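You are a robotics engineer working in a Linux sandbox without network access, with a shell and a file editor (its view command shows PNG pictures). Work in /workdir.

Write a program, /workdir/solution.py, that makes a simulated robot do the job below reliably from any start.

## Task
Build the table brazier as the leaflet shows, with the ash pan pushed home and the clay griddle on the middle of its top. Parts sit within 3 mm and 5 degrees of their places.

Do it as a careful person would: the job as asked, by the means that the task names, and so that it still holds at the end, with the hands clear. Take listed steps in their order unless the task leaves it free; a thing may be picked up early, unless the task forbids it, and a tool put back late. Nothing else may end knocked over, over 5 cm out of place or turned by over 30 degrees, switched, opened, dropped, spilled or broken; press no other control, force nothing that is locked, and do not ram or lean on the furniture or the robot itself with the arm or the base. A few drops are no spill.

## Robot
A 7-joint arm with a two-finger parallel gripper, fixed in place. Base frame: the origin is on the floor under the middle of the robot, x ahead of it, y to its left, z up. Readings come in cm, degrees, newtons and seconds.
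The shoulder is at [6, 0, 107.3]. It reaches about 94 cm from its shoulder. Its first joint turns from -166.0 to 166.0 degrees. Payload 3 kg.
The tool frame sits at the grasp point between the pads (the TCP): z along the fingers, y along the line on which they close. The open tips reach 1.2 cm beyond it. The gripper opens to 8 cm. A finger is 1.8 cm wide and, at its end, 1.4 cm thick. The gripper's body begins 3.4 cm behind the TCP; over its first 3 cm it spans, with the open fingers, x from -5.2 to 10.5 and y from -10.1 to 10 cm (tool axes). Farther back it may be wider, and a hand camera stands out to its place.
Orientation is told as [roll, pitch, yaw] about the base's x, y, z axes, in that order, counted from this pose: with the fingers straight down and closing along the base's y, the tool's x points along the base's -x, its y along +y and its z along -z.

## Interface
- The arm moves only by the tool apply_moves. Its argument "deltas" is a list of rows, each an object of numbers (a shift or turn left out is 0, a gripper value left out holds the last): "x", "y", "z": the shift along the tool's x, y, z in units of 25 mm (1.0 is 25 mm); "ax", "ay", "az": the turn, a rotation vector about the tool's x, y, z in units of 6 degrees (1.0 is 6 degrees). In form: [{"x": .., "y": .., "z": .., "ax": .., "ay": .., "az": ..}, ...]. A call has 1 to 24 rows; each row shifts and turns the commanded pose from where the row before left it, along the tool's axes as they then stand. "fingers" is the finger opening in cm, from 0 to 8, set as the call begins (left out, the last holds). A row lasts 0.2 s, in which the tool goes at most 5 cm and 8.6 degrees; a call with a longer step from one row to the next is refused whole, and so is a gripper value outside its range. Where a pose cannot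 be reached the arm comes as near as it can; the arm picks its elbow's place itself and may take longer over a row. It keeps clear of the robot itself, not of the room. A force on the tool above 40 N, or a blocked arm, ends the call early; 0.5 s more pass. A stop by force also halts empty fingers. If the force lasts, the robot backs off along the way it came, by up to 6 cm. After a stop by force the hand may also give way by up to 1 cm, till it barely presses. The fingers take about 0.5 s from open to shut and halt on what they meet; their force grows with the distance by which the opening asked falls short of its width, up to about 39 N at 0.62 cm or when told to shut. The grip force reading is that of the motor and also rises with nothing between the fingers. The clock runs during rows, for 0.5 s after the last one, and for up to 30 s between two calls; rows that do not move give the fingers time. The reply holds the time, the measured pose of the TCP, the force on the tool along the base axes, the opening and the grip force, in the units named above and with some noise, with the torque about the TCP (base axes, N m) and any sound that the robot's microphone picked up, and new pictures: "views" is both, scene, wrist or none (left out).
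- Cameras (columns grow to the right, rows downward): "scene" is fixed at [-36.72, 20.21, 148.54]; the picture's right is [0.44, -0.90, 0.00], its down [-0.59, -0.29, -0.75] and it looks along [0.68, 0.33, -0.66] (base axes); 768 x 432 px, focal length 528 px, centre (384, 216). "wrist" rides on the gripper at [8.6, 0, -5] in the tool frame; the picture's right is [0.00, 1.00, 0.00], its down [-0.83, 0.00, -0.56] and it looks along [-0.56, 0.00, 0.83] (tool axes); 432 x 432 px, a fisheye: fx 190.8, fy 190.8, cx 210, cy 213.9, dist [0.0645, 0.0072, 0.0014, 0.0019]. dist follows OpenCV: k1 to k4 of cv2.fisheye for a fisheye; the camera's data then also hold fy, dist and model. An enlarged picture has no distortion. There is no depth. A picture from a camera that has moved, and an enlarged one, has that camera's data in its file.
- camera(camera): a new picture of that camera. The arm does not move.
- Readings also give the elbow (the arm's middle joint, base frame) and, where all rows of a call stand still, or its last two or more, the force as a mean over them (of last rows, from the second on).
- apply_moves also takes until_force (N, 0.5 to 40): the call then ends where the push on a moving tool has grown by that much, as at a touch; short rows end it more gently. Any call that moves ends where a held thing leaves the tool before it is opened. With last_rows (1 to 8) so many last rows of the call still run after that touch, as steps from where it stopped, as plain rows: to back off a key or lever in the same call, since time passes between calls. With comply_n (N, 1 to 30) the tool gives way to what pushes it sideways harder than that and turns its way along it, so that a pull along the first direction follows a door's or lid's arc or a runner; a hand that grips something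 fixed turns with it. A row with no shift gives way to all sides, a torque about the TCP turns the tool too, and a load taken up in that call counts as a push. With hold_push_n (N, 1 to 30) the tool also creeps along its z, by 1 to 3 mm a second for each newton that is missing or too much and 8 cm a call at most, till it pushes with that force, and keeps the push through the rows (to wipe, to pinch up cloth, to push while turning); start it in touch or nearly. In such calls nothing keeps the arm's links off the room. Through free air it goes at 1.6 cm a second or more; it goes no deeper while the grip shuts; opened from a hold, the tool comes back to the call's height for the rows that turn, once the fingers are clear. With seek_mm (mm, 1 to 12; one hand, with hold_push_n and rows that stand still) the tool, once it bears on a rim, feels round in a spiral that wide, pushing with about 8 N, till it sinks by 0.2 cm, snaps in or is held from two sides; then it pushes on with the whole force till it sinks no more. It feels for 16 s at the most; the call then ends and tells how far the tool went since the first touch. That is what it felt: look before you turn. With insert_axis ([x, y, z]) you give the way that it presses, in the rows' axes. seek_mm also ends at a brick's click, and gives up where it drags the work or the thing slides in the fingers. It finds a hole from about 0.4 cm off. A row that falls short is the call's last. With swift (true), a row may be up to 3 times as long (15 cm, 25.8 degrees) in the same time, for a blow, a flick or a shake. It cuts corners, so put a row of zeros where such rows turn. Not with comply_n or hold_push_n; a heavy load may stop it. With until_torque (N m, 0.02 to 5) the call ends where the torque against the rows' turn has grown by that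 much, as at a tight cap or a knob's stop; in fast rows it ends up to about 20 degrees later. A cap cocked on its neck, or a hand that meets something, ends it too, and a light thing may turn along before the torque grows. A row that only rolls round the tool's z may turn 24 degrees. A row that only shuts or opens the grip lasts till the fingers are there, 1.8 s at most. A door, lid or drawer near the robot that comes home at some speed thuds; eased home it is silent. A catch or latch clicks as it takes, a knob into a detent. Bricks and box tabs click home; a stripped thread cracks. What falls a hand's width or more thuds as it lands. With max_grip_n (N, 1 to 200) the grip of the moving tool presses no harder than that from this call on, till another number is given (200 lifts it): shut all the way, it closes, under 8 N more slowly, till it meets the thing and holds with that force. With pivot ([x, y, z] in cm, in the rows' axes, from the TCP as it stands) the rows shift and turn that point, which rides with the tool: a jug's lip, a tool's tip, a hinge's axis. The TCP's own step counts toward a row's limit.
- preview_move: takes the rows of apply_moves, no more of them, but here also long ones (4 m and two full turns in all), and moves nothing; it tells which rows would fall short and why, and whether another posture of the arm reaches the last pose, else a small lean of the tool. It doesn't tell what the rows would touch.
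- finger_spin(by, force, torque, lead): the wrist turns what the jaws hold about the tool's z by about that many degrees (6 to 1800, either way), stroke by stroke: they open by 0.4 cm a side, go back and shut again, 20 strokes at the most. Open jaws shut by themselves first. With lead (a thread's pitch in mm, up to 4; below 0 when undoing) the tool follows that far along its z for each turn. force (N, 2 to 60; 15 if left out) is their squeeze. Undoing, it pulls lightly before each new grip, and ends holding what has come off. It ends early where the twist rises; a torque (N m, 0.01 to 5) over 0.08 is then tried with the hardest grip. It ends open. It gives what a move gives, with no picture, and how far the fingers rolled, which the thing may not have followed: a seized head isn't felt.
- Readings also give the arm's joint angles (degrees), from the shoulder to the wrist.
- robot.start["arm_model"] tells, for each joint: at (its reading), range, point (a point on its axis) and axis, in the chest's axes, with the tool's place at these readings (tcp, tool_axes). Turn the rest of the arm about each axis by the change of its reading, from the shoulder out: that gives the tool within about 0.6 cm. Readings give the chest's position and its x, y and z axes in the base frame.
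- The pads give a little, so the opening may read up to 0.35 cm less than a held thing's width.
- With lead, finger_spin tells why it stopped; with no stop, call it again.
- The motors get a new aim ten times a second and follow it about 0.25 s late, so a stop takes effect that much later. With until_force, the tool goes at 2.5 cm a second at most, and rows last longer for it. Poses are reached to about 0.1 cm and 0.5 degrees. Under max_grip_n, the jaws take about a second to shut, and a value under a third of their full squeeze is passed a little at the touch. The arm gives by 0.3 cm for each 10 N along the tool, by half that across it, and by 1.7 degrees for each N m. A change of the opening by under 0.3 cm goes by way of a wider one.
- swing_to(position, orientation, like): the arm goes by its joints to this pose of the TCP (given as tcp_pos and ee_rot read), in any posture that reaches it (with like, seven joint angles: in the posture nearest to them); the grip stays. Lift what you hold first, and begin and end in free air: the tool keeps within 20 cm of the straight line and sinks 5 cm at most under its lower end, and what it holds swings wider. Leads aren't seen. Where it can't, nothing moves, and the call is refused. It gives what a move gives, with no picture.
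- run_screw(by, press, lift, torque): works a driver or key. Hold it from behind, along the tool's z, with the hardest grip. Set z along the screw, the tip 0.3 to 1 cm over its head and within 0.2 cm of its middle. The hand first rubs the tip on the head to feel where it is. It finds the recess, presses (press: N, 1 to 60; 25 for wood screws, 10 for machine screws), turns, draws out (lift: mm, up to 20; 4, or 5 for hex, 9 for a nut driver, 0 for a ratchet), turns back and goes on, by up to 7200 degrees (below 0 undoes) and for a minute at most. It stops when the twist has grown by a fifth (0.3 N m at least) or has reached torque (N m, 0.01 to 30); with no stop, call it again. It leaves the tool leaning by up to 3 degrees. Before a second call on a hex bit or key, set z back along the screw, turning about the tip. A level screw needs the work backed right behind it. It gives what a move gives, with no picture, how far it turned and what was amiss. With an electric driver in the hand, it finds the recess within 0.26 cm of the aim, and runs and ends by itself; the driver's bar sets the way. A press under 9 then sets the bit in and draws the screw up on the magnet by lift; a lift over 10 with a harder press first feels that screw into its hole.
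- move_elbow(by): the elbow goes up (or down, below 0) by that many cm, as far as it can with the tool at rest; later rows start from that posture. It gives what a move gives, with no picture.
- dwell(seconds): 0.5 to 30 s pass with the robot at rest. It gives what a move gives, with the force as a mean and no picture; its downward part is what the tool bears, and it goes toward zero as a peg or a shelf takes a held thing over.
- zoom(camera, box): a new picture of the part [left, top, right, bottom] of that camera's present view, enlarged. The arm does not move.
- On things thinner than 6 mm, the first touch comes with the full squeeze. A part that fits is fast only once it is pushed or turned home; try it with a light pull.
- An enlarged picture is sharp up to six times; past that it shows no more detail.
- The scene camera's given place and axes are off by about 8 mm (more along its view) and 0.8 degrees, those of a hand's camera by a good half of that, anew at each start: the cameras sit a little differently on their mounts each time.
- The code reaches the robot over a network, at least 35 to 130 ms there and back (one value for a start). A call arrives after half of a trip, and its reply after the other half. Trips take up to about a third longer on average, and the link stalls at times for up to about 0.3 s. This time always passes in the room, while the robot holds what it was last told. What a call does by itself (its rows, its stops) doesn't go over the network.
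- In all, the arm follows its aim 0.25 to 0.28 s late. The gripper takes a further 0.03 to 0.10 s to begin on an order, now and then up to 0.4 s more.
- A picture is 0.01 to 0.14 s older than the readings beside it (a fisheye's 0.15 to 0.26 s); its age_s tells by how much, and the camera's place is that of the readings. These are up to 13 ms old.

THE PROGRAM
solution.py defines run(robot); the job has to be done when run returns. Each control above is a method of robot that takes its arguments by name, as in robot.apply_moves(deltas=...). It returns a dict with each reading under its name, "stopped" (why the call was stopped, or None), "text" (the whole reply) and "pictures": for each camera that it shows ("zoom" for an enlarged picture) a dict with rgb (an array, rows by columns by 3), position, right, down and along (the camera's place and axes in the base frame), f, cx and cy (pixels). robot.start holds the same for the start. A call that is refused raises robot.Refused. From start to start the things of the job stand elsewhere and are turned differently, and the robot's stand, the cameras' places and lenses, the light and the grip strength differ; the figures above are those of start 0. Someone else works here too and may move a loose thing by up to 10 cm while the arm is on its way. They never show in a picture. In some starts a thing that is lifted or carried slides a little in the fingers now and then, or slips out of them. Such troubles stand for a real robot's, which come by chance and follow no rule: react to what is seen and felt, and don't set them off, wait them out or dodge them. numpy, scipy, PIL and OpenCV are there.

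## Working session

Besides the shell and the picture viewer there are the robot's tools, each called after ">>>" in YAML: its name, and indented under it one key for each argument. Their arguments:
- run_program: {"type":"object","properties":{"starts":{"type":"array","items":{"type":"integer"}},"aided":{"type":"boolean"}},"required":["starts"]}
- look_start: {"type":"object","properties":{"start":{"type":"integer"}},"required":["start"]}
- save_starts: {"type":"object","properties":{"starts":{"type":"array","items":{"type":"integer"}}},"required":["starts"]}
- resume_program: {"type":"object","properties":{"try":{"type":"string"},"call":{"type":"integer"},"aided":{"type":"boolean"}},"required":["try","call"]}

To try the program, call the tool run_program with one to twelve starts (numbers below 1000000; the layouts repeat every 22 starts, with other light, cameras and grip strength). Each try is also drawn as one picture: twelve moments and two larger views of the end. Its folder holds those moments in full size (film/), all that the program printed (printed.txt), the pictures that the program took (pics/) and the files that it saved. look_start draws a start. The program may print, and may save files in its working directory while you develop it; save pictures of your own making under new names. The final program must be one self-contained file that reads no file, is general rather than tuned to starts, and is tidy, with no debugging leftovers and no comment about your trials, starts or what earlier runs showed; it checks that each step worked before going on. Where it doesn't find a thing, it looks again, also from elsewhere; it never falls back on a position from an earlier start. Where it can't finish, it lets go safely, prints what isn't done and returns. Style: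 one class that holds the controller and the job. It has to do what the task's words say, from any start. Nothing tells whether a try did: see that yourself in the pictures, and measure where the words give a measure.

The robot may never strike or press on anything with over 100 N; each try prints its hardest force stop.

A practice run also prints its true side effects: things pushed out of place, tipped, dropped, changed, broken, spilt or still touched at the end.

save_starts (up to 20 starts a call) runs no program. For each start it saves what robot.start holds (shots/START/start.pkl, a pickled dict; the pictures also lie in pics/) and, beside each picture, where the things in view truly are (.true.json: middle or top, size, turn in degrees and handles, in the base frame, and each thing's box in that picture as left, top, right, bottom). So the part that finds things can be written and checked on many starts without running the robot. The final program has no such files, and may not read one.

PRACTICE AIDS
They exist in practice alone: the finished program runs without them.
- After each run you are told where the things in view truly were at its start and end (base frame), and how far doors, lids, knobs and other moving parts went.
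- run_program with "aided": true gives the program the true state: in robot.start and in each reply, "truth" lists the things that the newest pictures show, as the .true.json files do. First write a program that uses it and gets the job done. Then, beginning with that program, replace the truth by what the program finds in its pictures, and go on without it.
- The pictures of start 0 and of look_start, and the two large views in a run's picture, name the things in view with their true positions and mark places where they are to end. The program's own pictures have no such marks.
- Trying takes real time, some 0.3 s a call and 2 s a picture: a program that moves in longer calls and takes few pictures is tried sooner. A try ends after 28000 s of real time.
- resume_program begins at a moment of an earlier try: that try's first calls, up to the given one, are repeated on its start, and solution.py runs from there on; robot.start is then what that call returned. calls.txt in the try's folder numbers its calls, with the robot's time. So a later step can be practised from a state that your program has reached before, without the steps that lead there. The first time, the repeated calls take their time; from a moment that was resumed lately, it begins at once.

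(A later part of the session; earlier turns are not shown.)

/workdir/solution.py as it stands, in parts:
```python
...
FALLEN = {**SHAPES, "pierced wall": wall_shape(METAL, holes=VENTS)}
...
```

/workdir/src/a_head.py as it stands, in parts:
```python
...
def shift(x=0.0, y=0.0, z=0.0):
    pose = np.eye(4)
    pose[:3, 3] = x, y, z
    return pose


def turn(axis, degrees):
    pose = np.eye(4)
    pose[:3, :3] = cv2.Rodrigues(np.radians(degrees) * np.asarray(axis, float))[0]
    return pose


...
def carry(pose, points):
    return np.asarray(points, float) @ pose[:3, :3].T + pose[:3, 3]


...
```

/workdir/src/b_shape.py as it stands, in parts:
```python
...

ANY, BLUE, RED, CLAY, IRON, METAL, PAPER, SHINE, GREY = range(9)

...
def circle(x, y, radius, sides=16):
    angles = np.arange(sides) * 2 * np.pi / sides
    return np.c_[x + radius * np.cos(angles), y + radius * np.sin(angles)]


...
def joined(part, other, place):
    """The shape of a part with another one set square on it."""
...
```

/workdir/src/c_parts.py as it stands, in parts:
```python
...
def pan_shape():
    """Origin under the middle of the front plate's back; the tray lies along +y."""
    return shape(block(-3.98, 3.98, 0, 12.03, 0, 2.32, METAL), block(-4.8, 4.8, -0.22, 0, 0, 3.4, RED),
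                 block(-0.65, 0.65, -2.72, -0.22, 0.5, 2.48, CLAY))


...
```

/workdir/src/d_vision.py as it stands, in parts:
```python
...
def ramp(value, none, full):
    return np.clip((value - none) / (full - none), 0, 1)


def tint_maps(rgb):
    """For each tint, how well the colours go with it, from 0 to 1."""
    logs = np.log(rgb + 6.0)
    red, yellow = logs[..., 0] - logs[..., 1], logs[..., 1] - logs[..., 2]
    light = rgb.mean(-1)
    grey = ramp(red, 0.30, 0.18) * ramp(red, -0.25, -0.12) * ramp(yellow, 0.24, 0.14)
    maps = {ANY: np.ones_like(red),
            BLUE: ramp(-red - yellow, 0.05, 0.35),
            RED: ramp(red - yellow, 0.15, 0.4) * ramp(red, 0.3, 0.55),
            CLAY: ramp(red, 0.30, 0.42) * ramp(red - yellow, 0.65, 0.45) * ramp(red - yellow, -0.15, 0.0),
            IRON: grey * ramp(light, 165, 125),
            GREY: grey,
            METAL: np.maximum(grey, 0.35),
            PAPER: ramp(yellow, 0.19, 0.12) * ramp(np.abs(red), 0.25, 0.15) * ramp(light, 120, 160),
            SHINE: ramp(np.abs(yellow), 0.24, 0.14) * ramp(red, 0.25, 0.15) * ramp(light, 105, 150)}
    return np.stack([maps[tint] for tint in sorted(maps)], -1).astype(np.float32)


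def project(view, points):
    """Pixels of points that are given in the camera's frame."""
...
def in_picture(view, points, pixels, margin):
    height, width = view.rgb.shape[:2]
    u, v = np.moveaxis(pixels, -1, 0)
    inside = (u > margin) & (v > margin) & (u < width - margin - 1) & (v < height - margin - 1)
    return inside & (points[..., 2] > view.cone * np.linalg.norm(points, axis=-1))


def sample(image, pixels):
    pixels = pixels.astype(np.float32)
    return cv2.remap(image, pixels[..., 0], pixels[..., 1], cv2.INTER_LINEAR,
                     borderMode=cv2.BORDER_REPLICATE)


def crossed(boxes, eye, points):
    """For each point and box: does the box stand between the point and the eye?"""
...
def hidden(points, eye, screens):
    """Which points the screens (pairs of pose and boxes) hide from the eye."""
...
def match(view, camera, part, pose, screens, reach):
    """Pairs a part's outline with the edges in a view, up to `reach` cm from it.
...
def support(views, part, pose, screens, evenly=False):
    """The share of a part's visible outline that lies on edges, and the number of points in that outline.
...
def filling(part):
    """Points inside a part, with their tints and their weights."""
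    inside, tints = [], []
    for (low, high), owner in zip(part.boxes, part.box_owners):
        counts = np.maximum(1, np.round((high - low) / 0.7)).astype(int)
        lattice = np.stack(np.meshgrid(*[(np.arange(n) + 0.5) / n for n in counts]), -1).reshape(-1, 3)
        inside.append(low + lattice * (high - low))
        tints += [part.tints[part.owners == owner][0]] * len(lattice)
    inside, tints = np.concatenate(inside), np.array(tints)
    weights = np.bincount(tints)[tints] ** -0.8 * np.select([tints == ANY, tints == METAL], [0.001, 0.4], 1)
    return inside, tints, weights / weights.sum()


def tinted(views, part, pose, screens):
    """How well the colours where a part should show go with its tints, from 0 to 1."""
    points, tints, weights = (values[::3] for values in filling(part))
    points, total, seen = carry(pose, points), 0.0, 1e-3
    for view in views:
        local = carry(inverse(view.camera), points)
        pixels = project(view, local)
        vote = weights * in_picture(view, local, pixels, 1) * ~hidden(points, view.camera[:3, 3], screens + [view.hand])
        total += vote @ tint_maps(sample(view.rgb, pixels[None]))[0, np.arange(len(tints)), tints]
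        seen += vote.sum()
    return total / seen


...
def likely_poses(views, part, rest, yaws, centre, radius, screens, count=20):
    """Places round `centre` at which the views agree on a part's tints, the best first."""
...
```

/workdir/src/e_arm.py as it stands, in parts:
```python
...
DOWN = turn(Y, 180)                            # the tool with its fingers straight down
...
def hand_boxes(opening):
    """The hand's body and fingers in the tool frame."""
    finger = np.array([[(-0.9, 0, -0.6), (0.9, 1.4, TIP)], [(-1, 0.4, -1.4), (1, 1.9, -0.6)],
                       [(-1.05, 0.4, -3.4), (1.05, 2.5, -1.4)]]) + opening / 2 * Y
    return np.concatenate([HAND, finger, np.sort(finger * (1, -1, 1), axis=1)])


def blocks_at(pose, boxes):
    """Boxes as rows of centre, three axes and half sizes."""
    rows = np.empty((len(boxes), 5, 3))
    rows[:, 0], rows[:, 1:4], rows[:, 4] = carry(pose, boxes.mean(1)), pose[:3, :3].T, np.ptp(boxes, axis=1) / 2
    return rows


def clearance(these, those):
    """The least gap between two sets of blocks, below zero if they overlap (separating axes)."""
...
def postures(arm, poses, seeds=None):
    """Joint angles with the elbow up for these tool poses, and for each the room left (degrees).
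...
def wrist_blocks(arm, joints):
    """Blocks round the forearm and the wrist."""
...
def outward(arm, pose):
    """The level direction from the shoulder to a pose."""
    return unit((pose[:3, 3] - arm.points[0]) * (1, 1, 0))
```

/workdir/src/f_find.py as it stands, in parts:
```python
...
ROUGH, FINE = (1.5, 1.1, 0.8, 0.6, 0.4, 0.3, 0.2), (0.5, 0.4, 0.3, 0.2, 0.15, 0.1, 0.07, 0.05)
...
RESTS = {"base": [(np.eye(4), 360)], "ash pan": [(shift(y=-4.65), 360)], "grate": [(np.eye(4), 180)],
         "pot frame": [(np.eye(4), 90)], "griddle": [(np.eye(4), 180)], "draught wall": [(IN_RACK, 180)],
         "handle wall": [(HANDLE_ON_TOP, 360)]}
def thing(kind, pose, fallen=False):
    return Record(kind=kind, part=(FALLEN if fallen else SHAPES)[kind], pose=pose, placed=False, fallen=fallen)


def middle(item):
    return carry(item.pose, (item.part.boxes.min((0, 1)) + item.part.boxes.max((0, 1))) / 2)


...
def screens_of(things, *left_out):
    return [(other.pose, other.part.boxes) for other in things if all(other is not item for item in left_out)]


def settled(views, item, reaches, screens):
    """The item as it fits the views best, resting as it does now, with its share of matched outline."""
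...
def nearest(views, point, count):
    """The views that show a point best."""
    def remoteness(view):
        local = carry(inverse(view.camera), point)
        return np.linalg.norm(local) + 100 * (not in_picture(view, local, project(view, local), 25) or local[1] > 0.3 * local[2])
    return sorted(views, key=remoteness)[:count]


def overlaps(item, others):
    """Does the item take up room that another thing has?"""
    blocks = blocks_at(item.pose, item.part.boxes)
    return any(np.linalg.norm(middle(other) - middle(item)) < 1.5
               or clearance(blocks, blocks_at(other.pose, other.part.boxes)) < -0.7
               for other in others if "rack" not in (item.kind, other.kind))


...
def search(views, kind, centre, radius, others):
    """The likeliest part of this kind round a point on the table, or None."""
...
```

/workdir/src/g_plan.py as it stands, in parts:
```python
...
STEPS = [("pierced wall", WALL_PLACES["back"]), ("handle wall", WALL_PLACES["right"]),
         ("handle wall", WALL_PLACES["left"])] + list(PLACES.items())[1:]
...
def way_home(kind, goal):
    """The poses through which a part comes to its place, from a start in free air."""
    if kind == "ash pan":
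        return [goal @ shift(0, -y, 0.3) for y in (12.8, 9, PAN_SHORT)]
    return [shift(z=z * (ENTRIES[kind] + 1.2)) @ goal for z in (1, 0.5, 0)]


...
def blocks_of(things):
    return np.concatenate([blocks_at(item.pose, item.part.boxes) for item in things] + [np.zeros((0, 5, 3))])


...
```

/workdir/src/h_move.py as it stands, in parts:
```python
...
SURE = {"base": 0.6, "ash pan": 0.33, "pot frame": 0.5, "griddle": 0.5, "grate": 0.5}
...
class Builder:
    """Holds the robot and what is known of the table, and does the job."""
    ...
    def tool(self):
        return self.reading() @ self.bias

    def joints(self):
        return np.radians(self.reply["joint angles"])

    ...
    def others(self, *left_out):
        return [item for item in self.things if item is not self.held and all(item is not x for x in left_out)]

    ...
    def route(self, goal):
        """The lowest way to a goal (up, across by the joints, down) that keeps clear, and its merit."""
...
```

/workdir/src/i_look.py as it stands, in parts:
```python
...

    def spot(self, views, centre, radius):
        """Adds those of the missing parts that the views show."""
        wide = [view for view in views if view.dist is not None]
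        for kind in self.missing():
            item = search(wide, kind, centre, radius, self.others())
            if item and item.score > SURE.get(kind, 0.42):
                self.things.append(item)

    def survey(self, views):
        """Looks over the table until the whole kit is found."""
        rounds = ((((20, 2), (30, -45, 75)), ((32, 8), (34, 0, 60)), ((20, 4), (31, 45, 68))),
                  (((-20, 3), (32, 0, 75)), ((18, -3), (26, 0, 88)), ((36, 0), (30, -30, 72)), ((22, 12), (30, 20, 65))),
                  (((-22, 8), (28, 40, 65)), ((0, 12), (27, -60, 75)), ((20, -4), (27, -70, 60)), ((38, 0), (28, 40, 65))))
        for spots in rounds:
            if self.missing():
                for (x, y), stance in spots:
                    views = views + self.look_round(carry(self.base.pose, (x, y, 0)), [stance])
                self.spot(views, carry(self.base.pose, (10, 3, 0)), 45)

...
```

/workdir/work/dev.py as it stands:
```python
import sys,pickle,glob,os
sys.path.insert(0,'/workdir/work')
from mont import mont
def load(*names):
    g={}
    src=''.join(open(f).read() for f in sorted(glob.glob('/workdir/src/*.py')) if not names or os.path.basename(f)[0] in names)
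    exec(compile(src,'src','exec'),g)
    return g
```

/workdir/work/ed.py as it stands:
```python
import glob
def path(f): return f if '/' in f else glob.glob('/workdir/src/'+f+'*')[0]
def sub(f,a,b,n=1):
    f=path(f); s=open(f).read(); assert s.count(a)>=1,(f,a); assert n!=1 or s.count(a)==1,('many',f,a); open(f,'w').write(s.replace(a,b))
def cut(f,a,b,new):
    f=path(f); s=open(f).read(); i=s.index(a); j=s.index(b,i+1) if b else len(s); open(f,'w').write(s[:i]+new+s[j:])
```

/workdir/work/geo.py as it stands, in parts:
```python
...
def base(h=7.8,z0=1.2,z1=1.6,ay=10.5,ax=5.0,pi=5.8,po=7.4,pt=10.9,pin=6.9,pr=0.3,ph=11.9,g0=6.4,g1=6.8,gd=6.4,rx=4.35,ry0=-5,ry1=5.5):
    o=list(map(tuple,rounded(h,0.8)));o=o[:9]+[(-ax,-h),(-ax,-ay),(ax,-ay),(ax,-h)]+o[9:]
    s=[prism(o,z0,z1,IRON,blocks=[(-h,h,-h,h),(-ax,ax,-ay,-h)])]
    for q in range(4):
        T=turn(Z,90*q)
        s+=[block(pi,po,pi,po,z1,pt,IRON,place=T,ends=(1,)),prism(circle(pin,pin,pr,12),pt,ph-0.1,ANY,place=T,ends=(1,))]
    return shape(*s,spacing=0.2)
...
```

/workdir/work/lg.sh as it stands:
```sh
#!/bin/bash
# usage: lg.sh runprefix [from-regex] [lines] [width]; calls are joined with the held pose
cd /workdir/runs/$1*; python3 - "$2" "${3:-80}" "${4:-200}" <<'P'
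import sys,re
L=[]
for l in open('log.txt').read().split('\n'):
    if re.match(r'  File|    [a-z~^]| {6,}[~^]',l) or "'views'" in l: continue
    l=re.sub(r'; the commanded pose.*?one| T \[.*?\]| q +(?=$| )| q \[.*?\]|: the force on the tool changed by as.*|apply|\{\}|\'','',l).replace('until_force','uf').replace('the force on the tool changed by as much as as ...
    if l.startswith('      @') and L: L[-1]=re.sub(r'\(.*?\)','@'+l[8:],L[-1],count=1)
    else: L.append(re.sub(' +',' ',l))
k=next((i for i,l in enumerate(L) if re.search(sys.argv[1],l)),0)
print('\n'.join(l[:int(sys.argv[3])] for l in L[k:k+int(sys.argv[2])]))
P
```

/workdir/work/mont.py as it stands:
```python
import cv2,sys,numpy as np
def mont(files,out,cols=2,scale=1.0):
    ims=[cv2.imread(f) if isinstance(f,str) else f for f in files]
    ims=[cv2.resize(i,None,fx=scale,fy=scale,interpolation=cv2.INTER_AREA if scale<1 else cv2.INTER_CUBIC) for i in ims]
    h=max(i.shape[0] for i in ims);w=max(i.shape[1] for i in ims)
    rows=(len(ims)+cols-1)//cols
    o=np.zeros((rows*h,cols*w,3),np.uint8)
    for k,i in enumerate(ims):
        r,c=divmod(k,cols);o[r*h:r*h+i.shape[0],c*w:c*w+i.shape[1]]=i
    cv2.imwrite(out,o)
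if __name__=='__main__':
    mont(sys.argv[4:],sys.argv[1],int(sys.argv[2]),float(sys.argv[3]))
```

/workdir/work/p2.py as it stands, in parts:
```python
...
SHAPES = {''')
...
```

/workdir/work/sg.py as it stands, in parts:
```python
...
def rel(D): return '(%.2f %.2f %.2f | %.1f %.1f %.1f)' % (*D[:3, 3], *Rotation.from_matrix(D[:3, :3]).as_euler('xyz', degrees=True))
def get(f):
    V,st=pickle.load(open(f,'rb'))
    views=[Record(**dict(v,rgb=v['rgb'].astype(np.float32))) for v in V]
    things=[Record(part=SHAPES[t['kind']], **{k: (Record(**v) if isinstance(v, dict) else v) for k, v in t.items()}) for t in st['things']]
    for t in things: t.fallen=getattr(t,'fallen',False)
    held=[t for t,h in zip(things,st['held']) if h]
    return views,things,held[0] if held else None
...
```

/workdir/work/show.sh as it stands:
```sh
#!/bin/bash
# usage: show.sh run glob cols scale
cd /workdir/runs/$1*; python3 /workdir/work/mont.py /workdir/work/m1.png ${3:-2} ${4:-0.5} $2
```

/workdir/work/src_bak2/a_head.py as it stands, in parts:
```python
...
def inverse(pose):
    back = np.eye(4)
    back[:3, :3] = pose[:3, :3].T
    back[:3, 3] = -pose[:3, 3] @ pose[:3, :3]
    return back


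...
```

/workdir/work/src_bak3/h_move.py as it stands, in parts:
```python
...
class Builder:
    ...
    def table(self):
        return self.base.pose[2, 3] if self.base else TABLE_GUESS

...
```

View /workdir/work/m1.png

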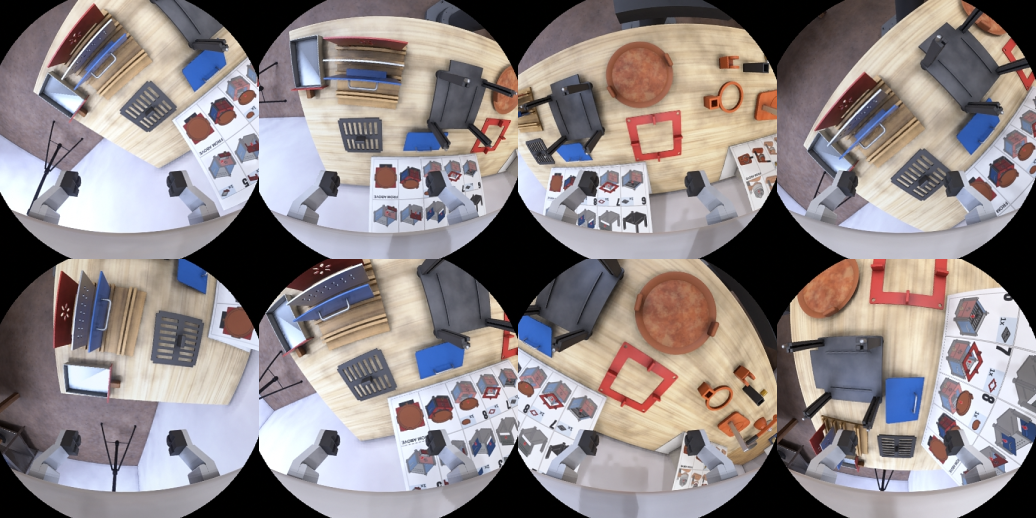

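```bash
cd /workdir/work; cat > e5.py <<'E'
from sg import *
for f in sorted(sum((glob.glob(a) for a in sys.argv[1:]),[])):
    views,things,_=get(f); base=things[0]; others=[t for t in things if t.kind!='ash pan']
    c=carry(base.pose,(10,3,0)); wide=[v for v in views if v.dist is not None]
    G=likely_poses(wide,SHAPES['ash pan'],RESTS['ash pan'][0][0],np.arange(0,360,10),c,45,screens_of([o for o in others if o.kind!='rack']))
    print(f,len(wide),[rel(inverse(base.pose)@g) for g in G[:6]])
    it=search(wide,'ash pan',c,45,others); print(rel(inverse(base.pose)@it.pose),it.score,it.count,it.tint)
    true=shift(72.3,37.3,base.pose[2,3])@turn(Z,177)@shift(y=-4.65); t=thing('ash pan',true)
    r=settled(nearest(wide,middle(t),4),t,ROUGH+FINE[4:6],screens_of(others)); print('true',rel(inverse(base.pose)@r.pose),r.score,r.count,r.tint,overlaps(r,others), [ '%.2f/%d'%support([v],r.part,r.pose,screens_of(others)) for v in wide])
E
python3 e5.py '../runs/034_start102/d00[13]_spot.pkl'; grep -h "REMEASURE ash" ../runs/034_start10[01]/log.txt | cut -c1-120 | head -8
```

```text
../runs/034_start102/d001_spot.pkl 8 ['(38.81 -3.49 -0.00 | 0.0 -0.0 -179.9)', '(-8.74 -32.61 0.00 | -0.0 0.0 20.1)', '(38.00 -3.38 -0.00 | 0.0 -0.0 160.1)', '(-7.85 -33.06 0.00 | -0.0 0.0 -29.9)', '(38.20 -1.71 -0.00 | -0.0 0.0 40.1)', '(41.70 -45.92 0.00 | -0.0 0.0 10.1)']
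(38.74 -3.60 -0.00 | 0.0 -0.0 176.7) 0.3199045349010994 734 0.45952314424286683
true (38.74 -3.60 -0.00 | 0.0 -0.0 176.7) 0.31995441888815146 734 0.4595947995152268 False ['0.60/215', '0.00/0', '0.43/183', '0.74/100', '0.55/164', '0.64/188', '0.38/227', '0.57/224']
../runs/034_start102/d003_spot.pkl 16 ['(38.81 -3.49 -0.00 | 0.0 -0.0 -179.9)', '(-37.56 2.30 0.00 | 0.0 -0.0 -129.9)', '(-37.12 1.33 0.00 | 0.0 -0.0 -149.9)', '(-37.17 2.90 0.00 | -0.0 -0.0 -109.9)', '(-13.96 -11.27 0.00 | 0.0 -0.0 170.1)', '(-8.74 -32.61 0.00 | -0.0 0.0 20.1)']
(38.97 -3.60 -0.00 | 0.0 -0.0 176.8) 0.25323427468625254 897 0.40115325300174587
true (38.97 -3.60 -0.00 | 0.0 -0.0 176.8) 0.25470377591314863 897 0.4014886186245779 False ['0.53/216', '0.00/0', '0.40/184', '0.71/101', '0.47/165', '0.59/189', '0.31/227', '0.58/223', '0.00/0', '0.51/129', '0.27/232', '0.45/174', '0.00/0', '0.55/122', '0.59/160', '0.66/215']
REMEASURE ash pan False (32.29 -10.42 0.04 | -0.0 -0.0 -24.9) change (0.00 0.00 0.00 | 0.0 0.0 0.0)  d024_re_ash_pan
REMEASURE ash pan True (33.40 -10.92 0.02 | -0.0 -0.0 -25.1) change (1.21 0.01 -0.01 | 0.0 0.0 -0.2)  d025_re_ash_pan
REMEASURE ash pan True (33.40 -10.92 0.02 | -0.0 -0.0 -25.1) change (0.01 -0.00 -0.01 | 0.0 0.0 0.0)  d026_re_ash_pan
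REMEASURE ash pan True (35.05 -9.75 -0.02 | 0.0 0.0 0.0) change (0.05 -0.09 -0.00 | -0.0 -0.0 0.0)  d028_re_ash_pan
REMEASURE ash pan True (35.00 -9.73 -0.01 | -0.0 0.0 -0.1) change (-0.05 0.01 0.01 | -0.0 -0.0 -0.1)  d029_re_ash_pan
REMEASURE ash pan True (35.12 -9.80 -0.01 | -0.0 0.0 0.3) change (0.12 -0.07 -0.00 | -0.0 0.0 0.4)  d031_re_ash_pan
REMEASURE ash pan True (35.04 -9.79 -0.01 | -0.0 0.0 0.3) change (-0.08 0.01 0.00 | -0.0 -0.0 -0.0)  d032_re_ash_pan
REMEASURE ash pan True (35.05 -9.87 -0.01 | -0.0 0.0 0.5) change (0.01 -0.08 -0.00 | 0.0 0.0 0.2)  d034_re_ash_pan
```

```bash
cd /workdir/work; cat > e6.py <<'E'
from sg import *
import cv2
ims=[]
for f in sys.argv[1:]:
    views,things,_=get(glob.glob(f)[0]); it=[t for t in things if t.kind=='ash pan'][0]; v=[v for v in views if v.dist is None][-1]
    sc=screens_of(things,it); it=settled(views[-2:],it,FINE,sc)
    m=match(v,v.camera,it.part,it.pose,sc,0.1); im=cv2.resize(v.rgb[...,::-1].astype(np.uint8),None,fx=1.2,fy=1.2)
    hit=(m.clear>0.12)&(np.abs(m.offsets)<np.maximum(1.1,0.06*m.scale))
    for p,h in zip(m.pixels,hit): cv2.circle(im,tuple(np.round(((p+.5)*1.2-.5)*8).astype(int)),8,(0,255,0) if h else (255,0,255),-1,cv2.LINE_AA,3)
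    ims.append(im); print(f[-30:],'%.2f tint %.2f'%(it.score,it.tint))
cv2.imwrite('m1.png',np.vstack([np.hstack(ims[:2]),np.hstack(ims[2:])]))
E
python3 e6.py '../runs/034_start100/d028_re*.pkl' '../runs/034_start101/d020_re*.pkl' "$(ls ../runs/034_start109/*re_ash*.pkl | head -1)" "$(ls ../runs/034_start107/*re_ash*.pkl | head -1)"
```

```text
runs/034_start100/d028_re*.pkl 0.42 tint 0.50
runs/034_start101/d020_re*.pkl 0.33 tint 0.44
4_start109/d024_re_ash_pan.pkl 0.66 tint 0.64
4_start107/d021_re_ash_pan.pkl 0.51 tint 0.52
```

View /workdir/work/m1.png

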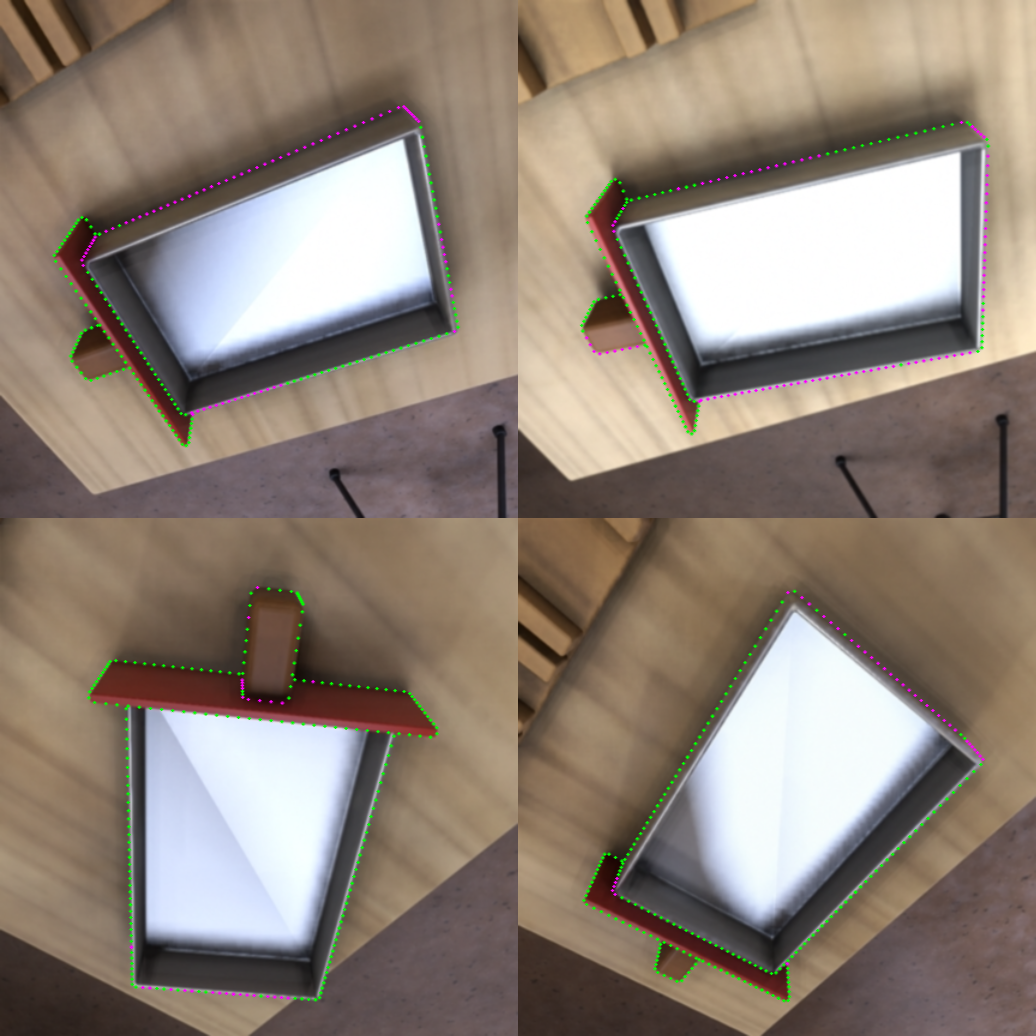

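```bash
cd /workdir/work; python3 - <<'E'
from ed import *
sub('d','''    inside, tints = [], []
    for (low, high), owner in zip(part.boxes, part.box_owners):''','''    inside, owners = [], []
    for (low, high), owner in zip(part.boxes, part.box_owners):''')
sub('d','''        tints += [part.tints[part.owners == owner][0]] * len(lattice)
    inside, tints = np.concatenate(inside), np.array(tints)
''','''        owners += [owner] * len(lattice)
    tints = part.tints[np.searchsorted(part.owners, owners)]
''')
sub('d','    return inside, tints, weights / weights.sum()','    return np.concatenate(inside), tints, weights / weights.sum()')
sub('d','''    points, tints, weights = (values[::3] for values in filling(part))
    points, total, seen = carry(pose, points), 0.0, 1e-3
    for view in views:
        local = carry(inverse(view.camera), points)
        pixels = project(view, local)
        vote = weights * in_picture(view, local, pixels, 1) * ~hidden(points, view.camera[:3, 3], screens + [view.hand])
''','''    inside, tints, weights = (values[::3] for values in filling(part))
    unlike = tints[:, None] != part.tints[np.searchsorted(part.owners, part.box_owners)]
    points, total, seen = carry(pose, inside), 0.0, 1e-3
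    for view in views:
        local, eye = carry(inverse(view.camera), points), view.camera[:3, 3]
        pixels = project(view, local)
        covered = np.any(crossed(part.boxes, carry(inverse(pose), eye), inside) & unlike, 1)
        vote = weights * in_picture(view, local, pixels, 1) * ~(covered | hidden(points, eye, screens + [view.hand]))
''')
E
cat > e7.py <<'E'
from sg import *
for f in sorted(sum((glob.glob(a) for a in sys.argv[1:]),[])):
    views,things,_=get(f); it=[t for t in things if t.kind=='ash pan'][0]; v=views[-1]
    P,T,W=filling(it.part); px=project(v,carry(inverse(v.camera)@it.pose,P)); c=sample(v.rgb,px[None])[0]; m=tint_maps(c)[np.arange(len(T)),T]; L=np.log(c+6)
    print(f[-36:-15],'%.2f'%tinted(views[-2:],it.part,it.pose,[]),*['t%d w%.2f m%.2f (r%.2f y%.2f)'%(t,W[T==t].sum(),m[T==t].mean(),*np.median(-np.diff(L[T==t]),0)) for t in set(T)])
E
python3 e7.py $(for d in ../runs/034*; do ls $d/*re_ash*.pkl 2>/dev/null | head -1; done); python3 e5.py '../runs/034_start102/d001_spot.pkl' | tail -2 | cut -c1-100
```

```text
uns/034_start100/d024 0.72 t2 w0.41 m0.41 (r0.19 y-0.06) t3 w0.33 m0.26 (r0.36 y0.14) t5 w0.25 m0.94 (r0.00 y-0.00)
uns/034_start101/d020 0.61 t2 w0.41 m0.44 (r0.08 y-0.04) t3 w0.33 m0.23 (r0.36 y0.15) t5 w0.25 m0.99 (r-0.00 y-0.00)
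uns/034_start103/d019 0.87 t2 w0.41 m0.45 (r0.10 y0.01) t3 w0.33 m0.17 (r0.54 y0.04) t5 w0.25 m1.00 (r0.00 y-0.00)
uns/034_start104/d023 0.78 t2 w0.41 m0.46 (r0.07 y-0.02) t3 w0.33 m0.15 (r0.47 y0.05) t5 w0.25 m1.00 (r-0.02 y-0.11)
uns/034_start105/d022 0.81 t2 w0.41 m0.46 (r0.09 y0.02) t3 w0.33 m0.42 (r0.40 y0.22) t5 w0.25 m1.00 (r0.02 y-0.06)
uns/034_start107/d021 0.80 t2 w0.41 m0.46 (r0.08 y-0.01) t3 w0.33 m0.25 (r0.45 y0.03) t5 w0.25 m1.00 (r-0.03 y-0.03)
uns/034_start109/d024 0.67 t2 w0.41 m0.94 (r0.74 y0.19) t3 w0.33 m0.11 (r0.30 y0.17) t5 w0.25 m0.96 (r-0.05 y-0.08)
uns/034_start110/d024 0.78 t2 w0.41 m0.91 (r0.67 y0.17) t3 w0.33 m0.40 (r0.34 y0.30) t5 w0.25 m0.96 (r0.01 y-0.01)
uns/034_start111/d024 0.73 t2 w0.41 m0.45 (r0.02 y-0.07) t3 w0.33 m0.21 (r0.38 y0.01) t5 w0.25 m1.00 (r-0.04 y-0.06)
(38.74 -3.60 -0.00 | 0.0 -0.0 176.7) 0.34675599873236307 734 0.4980936168092546
true (38.74 -3.60 -0.00 | 0.0 -0.0 176.7) 0.34681043661465144 734 0.498171813471402 False ['0.60/215
```

```bash
cd /workdir/work; python3 - <<'E'
from ed import *
sub('b','SHINE, GREY = range(9)','SHINE, GREY, BROWN = range(10)')
sub('d','''            GREY: grey,
''','''            GREY: grey,
            BROWN: ramp(red, 0.18, 0.28) * ramp(red - yellow, -0.08, 0.02) * ramp(light, 160, 125),
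''')
sub('c','0.5, 2.48, CLAY))','0.5, 2.48, BROWN))')
sub('i','''    def spot(self, views, centre, radius):
        """Adds those of the missing parts that the views show."""''','''    def spot(self, views, centre, radius, strictness):
        """Adds those of the missing parts that the views show."""''')
sub('i','item.score > SURE.get(kind, 0.42):\n                self.things','item.score > strictness * SURE.get(kind, 0.42):\n                self.things')
sub('i','for spots in rounds:','for spots, strictness in zip(rounds, (1, 0.9, 0.7)):')
sub('i','(10, 3, 0)), 45)','(10, 3, 0)), 45, strictness)')
E
python3 e7.py $(for d in ../runs/034*; do ls $d/*re_ash*.pkl 2>/dev/null | head -1; done) | cut -c1-27 | tr '\n' ' '; python3 e5.py '../runs/034_start102/d001_spot.pkl' | tail -2 | cut -c1-100;  ./lg.sh 034_start102 'INSTALL handle wall call 97' 40 170 | grep -v BASE; ./show.sh 034_start102 'd01[67]*.jpg' 1 0.4; ls ../runs/034_start102/d0[12]*jpg | tr '\n' ' ' | sed 's/..\/runs\/034_start102\///g'
```

```text
uns/034_start100/d024 0.83  uns/034_start101/d020 0.79  uns/034_start103/d019 1.00  uns/034_start104/d023 1.00  uns/034_start105/d022 1.00  uns/034_start107/d021 1.00  uns/034_start109/d024 0.99  uns/034_start110/d024 1.00  uns/034_start111/d024 0.99  (38.81 -3.61 -0.00 | 0.0 -0.0 176.3) 0.5260347129506009 734 0.7105576353842007
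true (38.81 -3.61 -0.00 | 0.0 -0.0 176.3) 0.5260347129506009 734 0.7109671420792285 False ['0.63/215
INSTALL handle wall call 97 cpu 72
ROUND call 97
 #98 t213.3 24 (5.26 14.28 14.43 | -0.6 10.0 145.7) F [-0.2, 0.0, 0.2] w 1.3 0.0 
 #99 t214.0 1 (5.20 14.48 14.28 | 0.0 10.0 149.4) F [0.8, 0.2, -0.3] w 1.3 0.0
REMEASURE handle wall True (7.22 8.81 2.54 | 105.6 0.3 -179.7) change (0.02 0.07 -0.04 | 0.4 -0.3 -0.6) d014_re_handle_wall
SLIDE handle wall (7.58 15.13 3.77 | 0.0 5.0 120.0) [-1.9 0.5 0. ]
 #102 t220.5 5 {fingers: 0.0} (7.50 15.26 9.79 | 0.1 5.4 119.9) F [0.3, 0.2, 0.3] w 0.0 30.4
REMEASURE handle wall True (7.22 8.79 2.49 | 105.2 0.0 -179.7) change (-0.00 -0.06 -0.01 | -0.4 0.1 0.3) d015_re_handle_wall
 #105 t224.3 7 {uf: 6} (7.59 15.28 4.40 | 0.3 4.3 120.0) F [-0.1, -0.2, 0.2] w 0.0 30.7 
 #106 t226.3 11 {uf: 4} (7.56 15.29 3.78 | 0.3 4.3 120.0) F [-0.3, 0.3, 0.3] w 0.0 30.3 STOP 8
 #107 t228.1 6 (7.58 15.33 3.76 | 0.2 4.2 120.1) F [-1.7, -3.8, 9.5] w 0.0 30.2
 #108 t229.8 6 {uf: 15} (5.88 15.88 3.77 | -0.2 4.0 119.8) F [3.3, 0.5, 7.3] w 0.0 30.3
 #109 t231.2 4 (5.63 15.78 7.21 | 0.1 4.2 120.0) F [-0.2, 0.1, 0.3] w 0.0 30.6
ROUND call 109
 #110 t236.5 22 (4.75 14.28 14.58 | 0.1 -4.8 -29.4) F [0.4, 0.2, -0.5] w 0.0 30.2 
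REMEASURE handle wall True (5.89 9.42 2.45 | 104.8 -0.1 -178.0) change (-0.35 -0.02 0.04 | -0.4 1.7 -0.4) d016_re_handle_wall
TAKE handle wall (0.00 1.72 6.19 | 180.0 58.0 -90.0)
 #113 t245.8 24 {fingers: 6.8} (5.22 15.22 13.27 | -7.8 -2.7 155.1) F [0.3, -0.8, -0.5] w 6.84 0.2 
 #114 t249.8 17 {fingers: 6.8} (5.67 16.09 8.54 | -0.1 17.2 -88.0) F [-0.3, -0.5, -0.4] w 6.84 0.0 
REMEASURE handle wall True (5.86 9.41 2.45 | 104.5 0.0 -178.0) change (0.03 -0.00 -0.00 | -0.3 0.0 -0.1) d017_re_handle_wall
 #117 t252.7 3 {uf: 6} (5.58 16.00 5.02 | -0.1 17.2 -88.1) F [-0.4, -0.4, -0.6] w 6.84 0.1
 #118 t254.7 7 {uf: 5} (5.59 15.70 2.54 | -0.1 17.2 -88.1) F [-0.8, 0.1, -0.2] w 6.84 0.1 
 #119 t256.2 4 {fingers: 0.0} (5.58 15.71 2.59 | -0.2 17.2 -88.1) F [-0.04, -0.1, -0.06] w 5.16 40.8
 #120 t259.1 12 {uf: 15} @(5.66 12.05 1.99 | 42.5 -0.0 -178.1) F [0.2, -0.3, -2.9] w 5.15 40.5 
SIGHT handle wall base (0.00 -0.00 0.00 | 0.0 0.0 -0.0) item (5.74 10.23 4.04 | 66.6 0.3 -177.7) from grip (0.72 -0.03 0.28 | -0.2 -24.0 -0.4) [0.68/151] d018_sight_handl
 route -1.6 56
 #122 t265.1 24 (-7.27 3.32 14.65 | 18.5 0.6 -120.0) F [-1.2, 0.6, 0.9] w 0.0 31.6 STOP 15: the held thing left the tool 
RAISE in travel the handle wall slipped out of the fingers
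 #123 t267.2 5 {uf: 10, fingers: 1.5} (-7.20 3.19 18.57 | 18.5 0.5 -120.1) F [-0.4, 0.5, 0.1] w 1.49 0.0
ROUND call 123
 #124 t272.9 24 (-8.10 2.15 25.69 | -9.4 0.9 67.4) F [-0.9, 0.6, 1.1] w 1.49 0.1 
 #125 t275.9 12 (-8.43 1.68 25.77 | 0.3 -4.8 -23.4) F [0.0, 0.3, -0.6] w 1.49 0.0 
REMEASURE handle wall False (-9.73 -2.77 11.96 | 83.4 18.7 150.3) change (0.00 0.00 0.00 | -0.0 0.0 -0.0) d019_re_handle_wall
 #128 t282.5 17 (-7.59 0.30 25.72 | 0.1 -5.0 97.1) F [-0.1, 0.0, -0.2] w 1.49 0.1 
REMEASURE handle wall False (-9.73 -2.77 11.96 | 83.4 18.7 150.3) change (0.00 0.00 0.00 | -0.0 0.0 -0.0) d020_re_handle_wall
 #131 t288.8 9 (-11.19 -1.38 24.91 | -0.0 -19.8 36.9) F [-0.2, -0.6, 0.2] w 1.49 0.0 
REMEASURE handle wall False (-9.73 -2.77 11.96 | 83.4 18.7 150.3) change (0.00 0.00 0.00 | -0.0 0.0 -0.0) d021_re_handle_wall
 #134 t298.1 17 (-3.72 -0.42 25.06 | 0.0 -20.2 157.0) F [-0.7, -0.1, 0.4] w 1.49 0.1 
REMEASURE handle wall False (-9.73 -2.77 11.96 | 83.4 18.7 150.3) change (0.00 0.00 0.00 | -0.0 0.0 -0.0) d022_re_handle_wall
RAISE in locate the handle wall is not where it was
d010_re_handle_wall.jpg d011_sight_handle_wall.jpg d012_sight_handle_wall.jpg d013_re_handle_wall.jpg d014_re_handle_wall.jpg d015_re_handle_wall.jpg d016_re_handle_wall.jpg d017_re_handle_wall.jpg d018_sight_handle_wall.jpg d019_re_handle_wall.jpg d020_re_handle_wall.jpg d021_re_handle_wall.jpg d022_re_handle_wall.jpg d023_spot.jpg d024_spot.jpg d025_spot.jpg d026_re_handle_wall.jpg d027_re_handle_wall.jpg d028_re_handle_wall.jpg d029_re_handle_wall.jpg 
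```

```bash
cd /workdir/work; cat > e8.py <<'E'
from sg import *
import cv2
ims=[]
for f in sys.argv[1:]:
    views,things,_=get(glob.glob(f)[0]); ims.append([v for v in views if v.dist is not None][-1].rgb[20:350,50:380,::-1].astype(np.uint8))
cv2.imwrite('m1.png',np.hstack(ims))
E
python3 e8.py ../runs/034_start102/d0{18,19,21}*.pkl; grep -h "SIGHT handle" ../runs/034*/log.txt | grep -v "\[.*,.*\]" | sed 's/.*from grip//' | cut -c1-60; grep -h -B2 "route -" ../runs/034*/log.txt | grep -v ash | grep -c "route"
```

```text
 (0.50 -0.01 0.18 | 0.1 -21.2 -0.7) ['0.80/149']  d016_sight
 (0.72 -0.03 0.28 | -0.2 -24.0 -0.4) ['0.68/151']  d018_sigh
 (0.53 -0.02 0.09 | 0.1 -24.7 0.0) ['0.68/146']  d012_sight_
 (-0.26 -0.03 0.06 | 0.2 3.4 0.1) ['0.75/181']  d015_sight_h
 (-0.01 0.03 -0.02 | -0.7 7.6 0.5) ['0.89/211']  d015_sight_
 (0.33 -0.03 0.21 | -0.4 -2.0 0.9) ['0.89/154']  d014_sight_
 (-0.14 -0.03 0.25 | -0.2 10.8 0.4) ['0.93/210']  d009_sight
 (-0.11 -0.01 0.31 | 0.1 11.9 0.3) ['0.94/212']  d019_sight_
 (0.74 0.00 0.10 | -0.0 -35.8 0.2) ['0.56/128']  d015_sight_
 (-0.06 -0.02 0.17 | -0.3 3.9 0.4) ['0.81/184']  d017_sight_
 (-0.33 -0.02 0.15 | 0.3 5.8 -0.0) ['0.82/185']  d014_sight_
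68
```

View /workdir/work/m1.png

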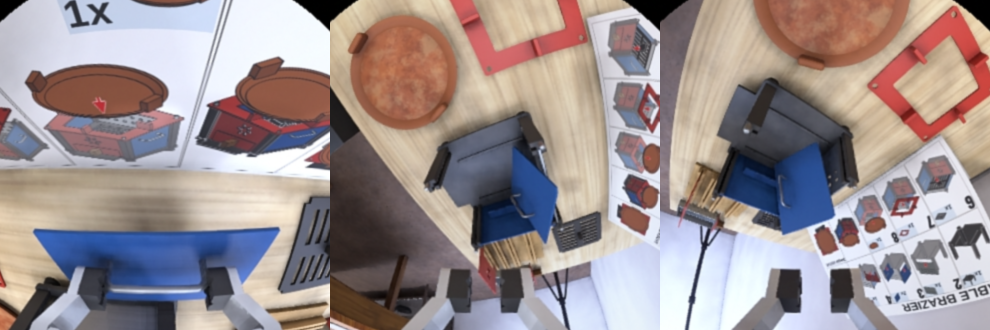

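```bash
cd /workdir/work; cat > off.py <<'E'
import sys,glob,pickle,time,re,numpy as np
from dev import load
M=load(); globals().update({k:v for k,v in M.items() if not k.startswith('__')})
START=pickle.load(open('/workdir/shots/0/start.pkl','rb'))
def rel(D): return '(%.2f %.2f %.2f | %.1f %.1f %.1f)' % (*D[:3, 3], *Rotation.from_matrix(D[:3, :3]).as_euler('xyz', degrees=True))
def builder(f):
    d=pickle.load(open(glob.glob(f)[0],'rb')); views,st=d if isinstance(d,tuple) else ([],d)
    views=[Record(**dict(v,rgb=v['rgb'].astype(np.float32))) for v in views]
    b=Builder(Record(start=START)); vars(b).update(st['rest']); b.lenses=st['lenses']; b.bias=np.eye(4)
    b.things=[Record(part=(FALLEN if t.get('fallen') else SHAPES)[t['kind']], **{k:(Record(**v) if isinstance(v,dict) else v) for k,v in t.items()}) for t in st['things']]
    for t in b.things: t.fallen=getattr(t,'fallen',False)
    b.base=b.things[0]; b.table.pose=st.get('table',b.base.pose@shift(y=-18.9)); b.held=next((t for t,h in zip(b.things,st['held']) if h),None)
    for k,p in STEPS[:len(b.done)]: b.base.part=joined(b.base.part,SHAPES[k],p)
    if views: put(b,views[0].hand[0],5.15)
    return b,views
def put(b,T,w=8):
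    b.reply={'tcp_pos':T[:3,3],'ee_rot':Rotation.from_matrix((T@DOWN)[:3,:3]).as_euler('xyz',degrees=True),'grip_width':w,'joint angles':np.degrees(postures(b.arm,T)[0][0])}
E
cat > e9.py <<'E'
from off import *
b,views=builder(sys.argv[1]); it=b.held
goal=way_home(it.kind,b.base.pose@it.grip.place)[0]@it.grip.hang@inverse(it.in_hand)
m,poses=b.route(goal); print(m,postures(b.arm,goal)[1]); J,_=postures(b.arm,np.array(poses)); B=inverse(b.base.pose)
for p,j in list(zip(poses,J))[::3]:
    print(rel(B@p@DOWN),rel(B@p@it.in_hand),'hand',*['%s %.1f'%(t.kind[:4],g) for t in b.others()+[b.table] for g in [min(clearance(blocks_at(p,hand_boxes(5)),blocks_of([t])),clearance(wrist_blocks(b.arm,j),blocks_of([t]))-.5)] if g<2],'| load',*['%s %.1f'%(t.kind[:4],g) for t in b.others()+[b.table] for g in [clearance(blocks_at(p@it.in_hand,it.part.boxes),blocks_of([t]))] if g<2])
E
python3 e9.py '../runs/034_start102/d018*.pkl'
```

```text
-1.6406334103929419 [35.92480205]
(5.52 15.53 8.62 | -0.1 17.3 -88.1) (5.74 10.23 4.04 | 66.6 0.3 -177.7) hand base 1.7 | load
(4.50 13.65 13.75 | -0.1 17.3 -88.1) (4.71 8.34 9.17 | 66.6 0.3 -177.7) hand | load base 0.9
(3.48 11.77 18.88 | -0.1 17.3 -88.1) (3.69 6.46 14.30 | 66.6 0.3 -177.7) hand | load
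(1.32 10.51 19.51 | -0.4 13.7 -91.5) (1.19 4.92 15.29 | 70.3 -0.1 179.0) hand | load
(-1.10 9.34 18.06 | 0.7 8.6 -96.8) (-1.73 3.42 14.35 | 75.4 1.0 173.6) hand | load base 2.0
(-3.15 7.96 16.83 | 3.4 4.3 -102.2) (-4.27 1.85 13.57 | 79.7 3.6 168.0) hand | load base 0.7
(-4.84 6.43 15.82 | 7.4 1.4 -108.0) (-6.43 0.26 12.91 | 82.6 7.6 162.3) hand | load base 1.0
(-6.17 4.84 15.07 | 12.5 0.1 -114.0) (-8.20 -1.29 12.34 | 84.0 12.7 156.5) hand base 1.7 | load base 0.7
(-7.19 3.25 14.56 | 18.0 0.7 -119.9) (-9.60 -2.75 11.84 | 83.4 18.2 150.3) hand base 2.0 | load base 0.4
(-7.91 1.71 14.31 | 23.5 3.3 -125.5) (-10.62 -4.07 11.40 | 80.6 23.7 143.6) hand | load base 1.0
(-8.39 0.27 14.30 | 28.5 7.8 -130.4) (-11.27 -5.22 11.02 | 75.4 28.5 135.9) hand | load base 1.5
(-8.66 -1.02 14.53 | 32.6 13.9 -134.6) (-11.56 -6.15 10.73 | 67.9 31.9 127.2) hand | load base 0.9
(-8.79 -2.14 14.97 | 35.7 21.3 -138.0) (-11.53 -6.83 10.55 | 58.5 33.3 117.8) hand | load base 0.5
(-8.83 -3.05 15.62 | 37.3 29.8 -141.0) (-11.23 -7.22 10.52 | 48.3 32.2 108.6) hand | load base 0.6
(-8.82 -3.76 16.45 | 37.3 39.1 -143.9) (-10.72 -7.28 10.69 | 38.5 28.6 100.6) hand | load base 0.9
(-8.81 -4.25 17.43 | 35.0 48.7 -147.6) (-10.10 -6.99 11.10 | 29.8 22.7 94.8) hand | load base 1.7
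(-8.86 -4.53 18.53 | 28.8 58.2 -153.8) (-9.45 -6.35 11.79 | 22.5 15.2 91.2) hand | load base 1.9
(-9.01 -4.62 19.74 | 15.1 66.8 -166.3) (-8.90 -5.38 12.77 | 16.5 6.4 89.8) hand | load base 1.8
(-8.16 -2.30 19.84 | -1.5 71.0 178.6) (-7.63 -2.28 12.85 | 13.0 -0.0 90.0) hand | load base 1.0
```

```bash
cd /workdir/work; cat > e10.py <<'E'
from off import *
b,views=builder(sys.argv[1]); it=b.held
goal=way_home(it.kind,b.base.pose@it.grip.place)[0]@it.grip.hang@inverse(it.in_hand)
start=b.tool(); (last,),_=postures(b.arm,goal); print(np.degrees(b.joints()).round(),np.degrees(last).round())
for rise in (0,1.5,3,6,9):
  for inward in (0,5):
    top=goal[2,3]+rise
    ends=[shift(*(max(top-p[2,3],0)*Z-inward*outward(b.arm,p)))@p for p in (start,goal)]
    J,s=postures(b.arm,ends,np.array([b.joints(),last])); print(rise,inward,s.round(),np.degrees(J).round().tolist())
E
python3 e10.py '../runs/034_start102/d018*.pkl'
```

```text
[  33.   44.   29.  104.  -22.   23. -200.] [ 86.  13.  -0. 138. -85.  71. -31.]
0 0 [ 3. 36.] [[32.0, 32.0, 31.0, 105.0, -11.0, 32.0, -206.0], [85.0, 13.0, 0.0, 138.0, -85.0, 71.0, -31.0]]
0 5 [ 2. 28.] [[26.0, 25.0, 35.0, 117.0, -9.0, 28.0, -207.0], [88.0, 7.0, 0.0, 146.0, -83.0, 72.0, -28.0]]
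1.5 0 [ 2. 35.] [[32.0, 30.0, 31.0, 105.0, -9.0, 34.0, -207.0], [85.0, 10.0, 0.0, 139.0, -84.0, 71.0, -32.0]]
1.5 5 [ 0. 27.] [[26.0, 23.0, 35.0, 117.0, -7.0, 29.0, -209.0], [88.0, 4.0, 0.0, 147.0, -82.0, 72.0, -30.0]]
3 0 [ 1. 35.] [[33.0, 29.0, 30.0, 105.0, -8.0, 35.0, -208.0], [85.0, 8.0, 0.0, 139.0, -83.0, 72.0, -34.0]]
3 5 [-1. 27.] [[26.0, 22.0, 36.0, 117.0, -6.0, 31.0, -209.0], [88.0, 2.0, 0.0, 147.0, -82.0, 73.0, -32.0]]
6 0 [-1. 35.] [[33.0, 26.0, 30.0, 104.0, -5.0, 39.0, -209.0], [86.0, 4.0, 0.0, 139.0, -82.0, 72.0, -38.0]]
6 5 [-1. 26.] [[27.0, 18.0, 35.0, 116.0, -2.0, 34.0, -209.0], [88.0, -3.0, 0.0, 148.0, -80.0, 73.0, -36.0]]
9 0 [-1. 35.] [[34.0, 24.0, 29.0, 102.0, -3.0, 42.0, -209.0], [86.0, 0.0, 0.0, 139.0, -81.0, 73.0, -42.0]]
9 5 [-1. 26.] [[31.0, 15.0, 31.0, 114.0, 3.0, 38.0, -209.0], [88.0, -7.0, 0.0, 148.0, -79.0, 74.0, -40.0]]
```

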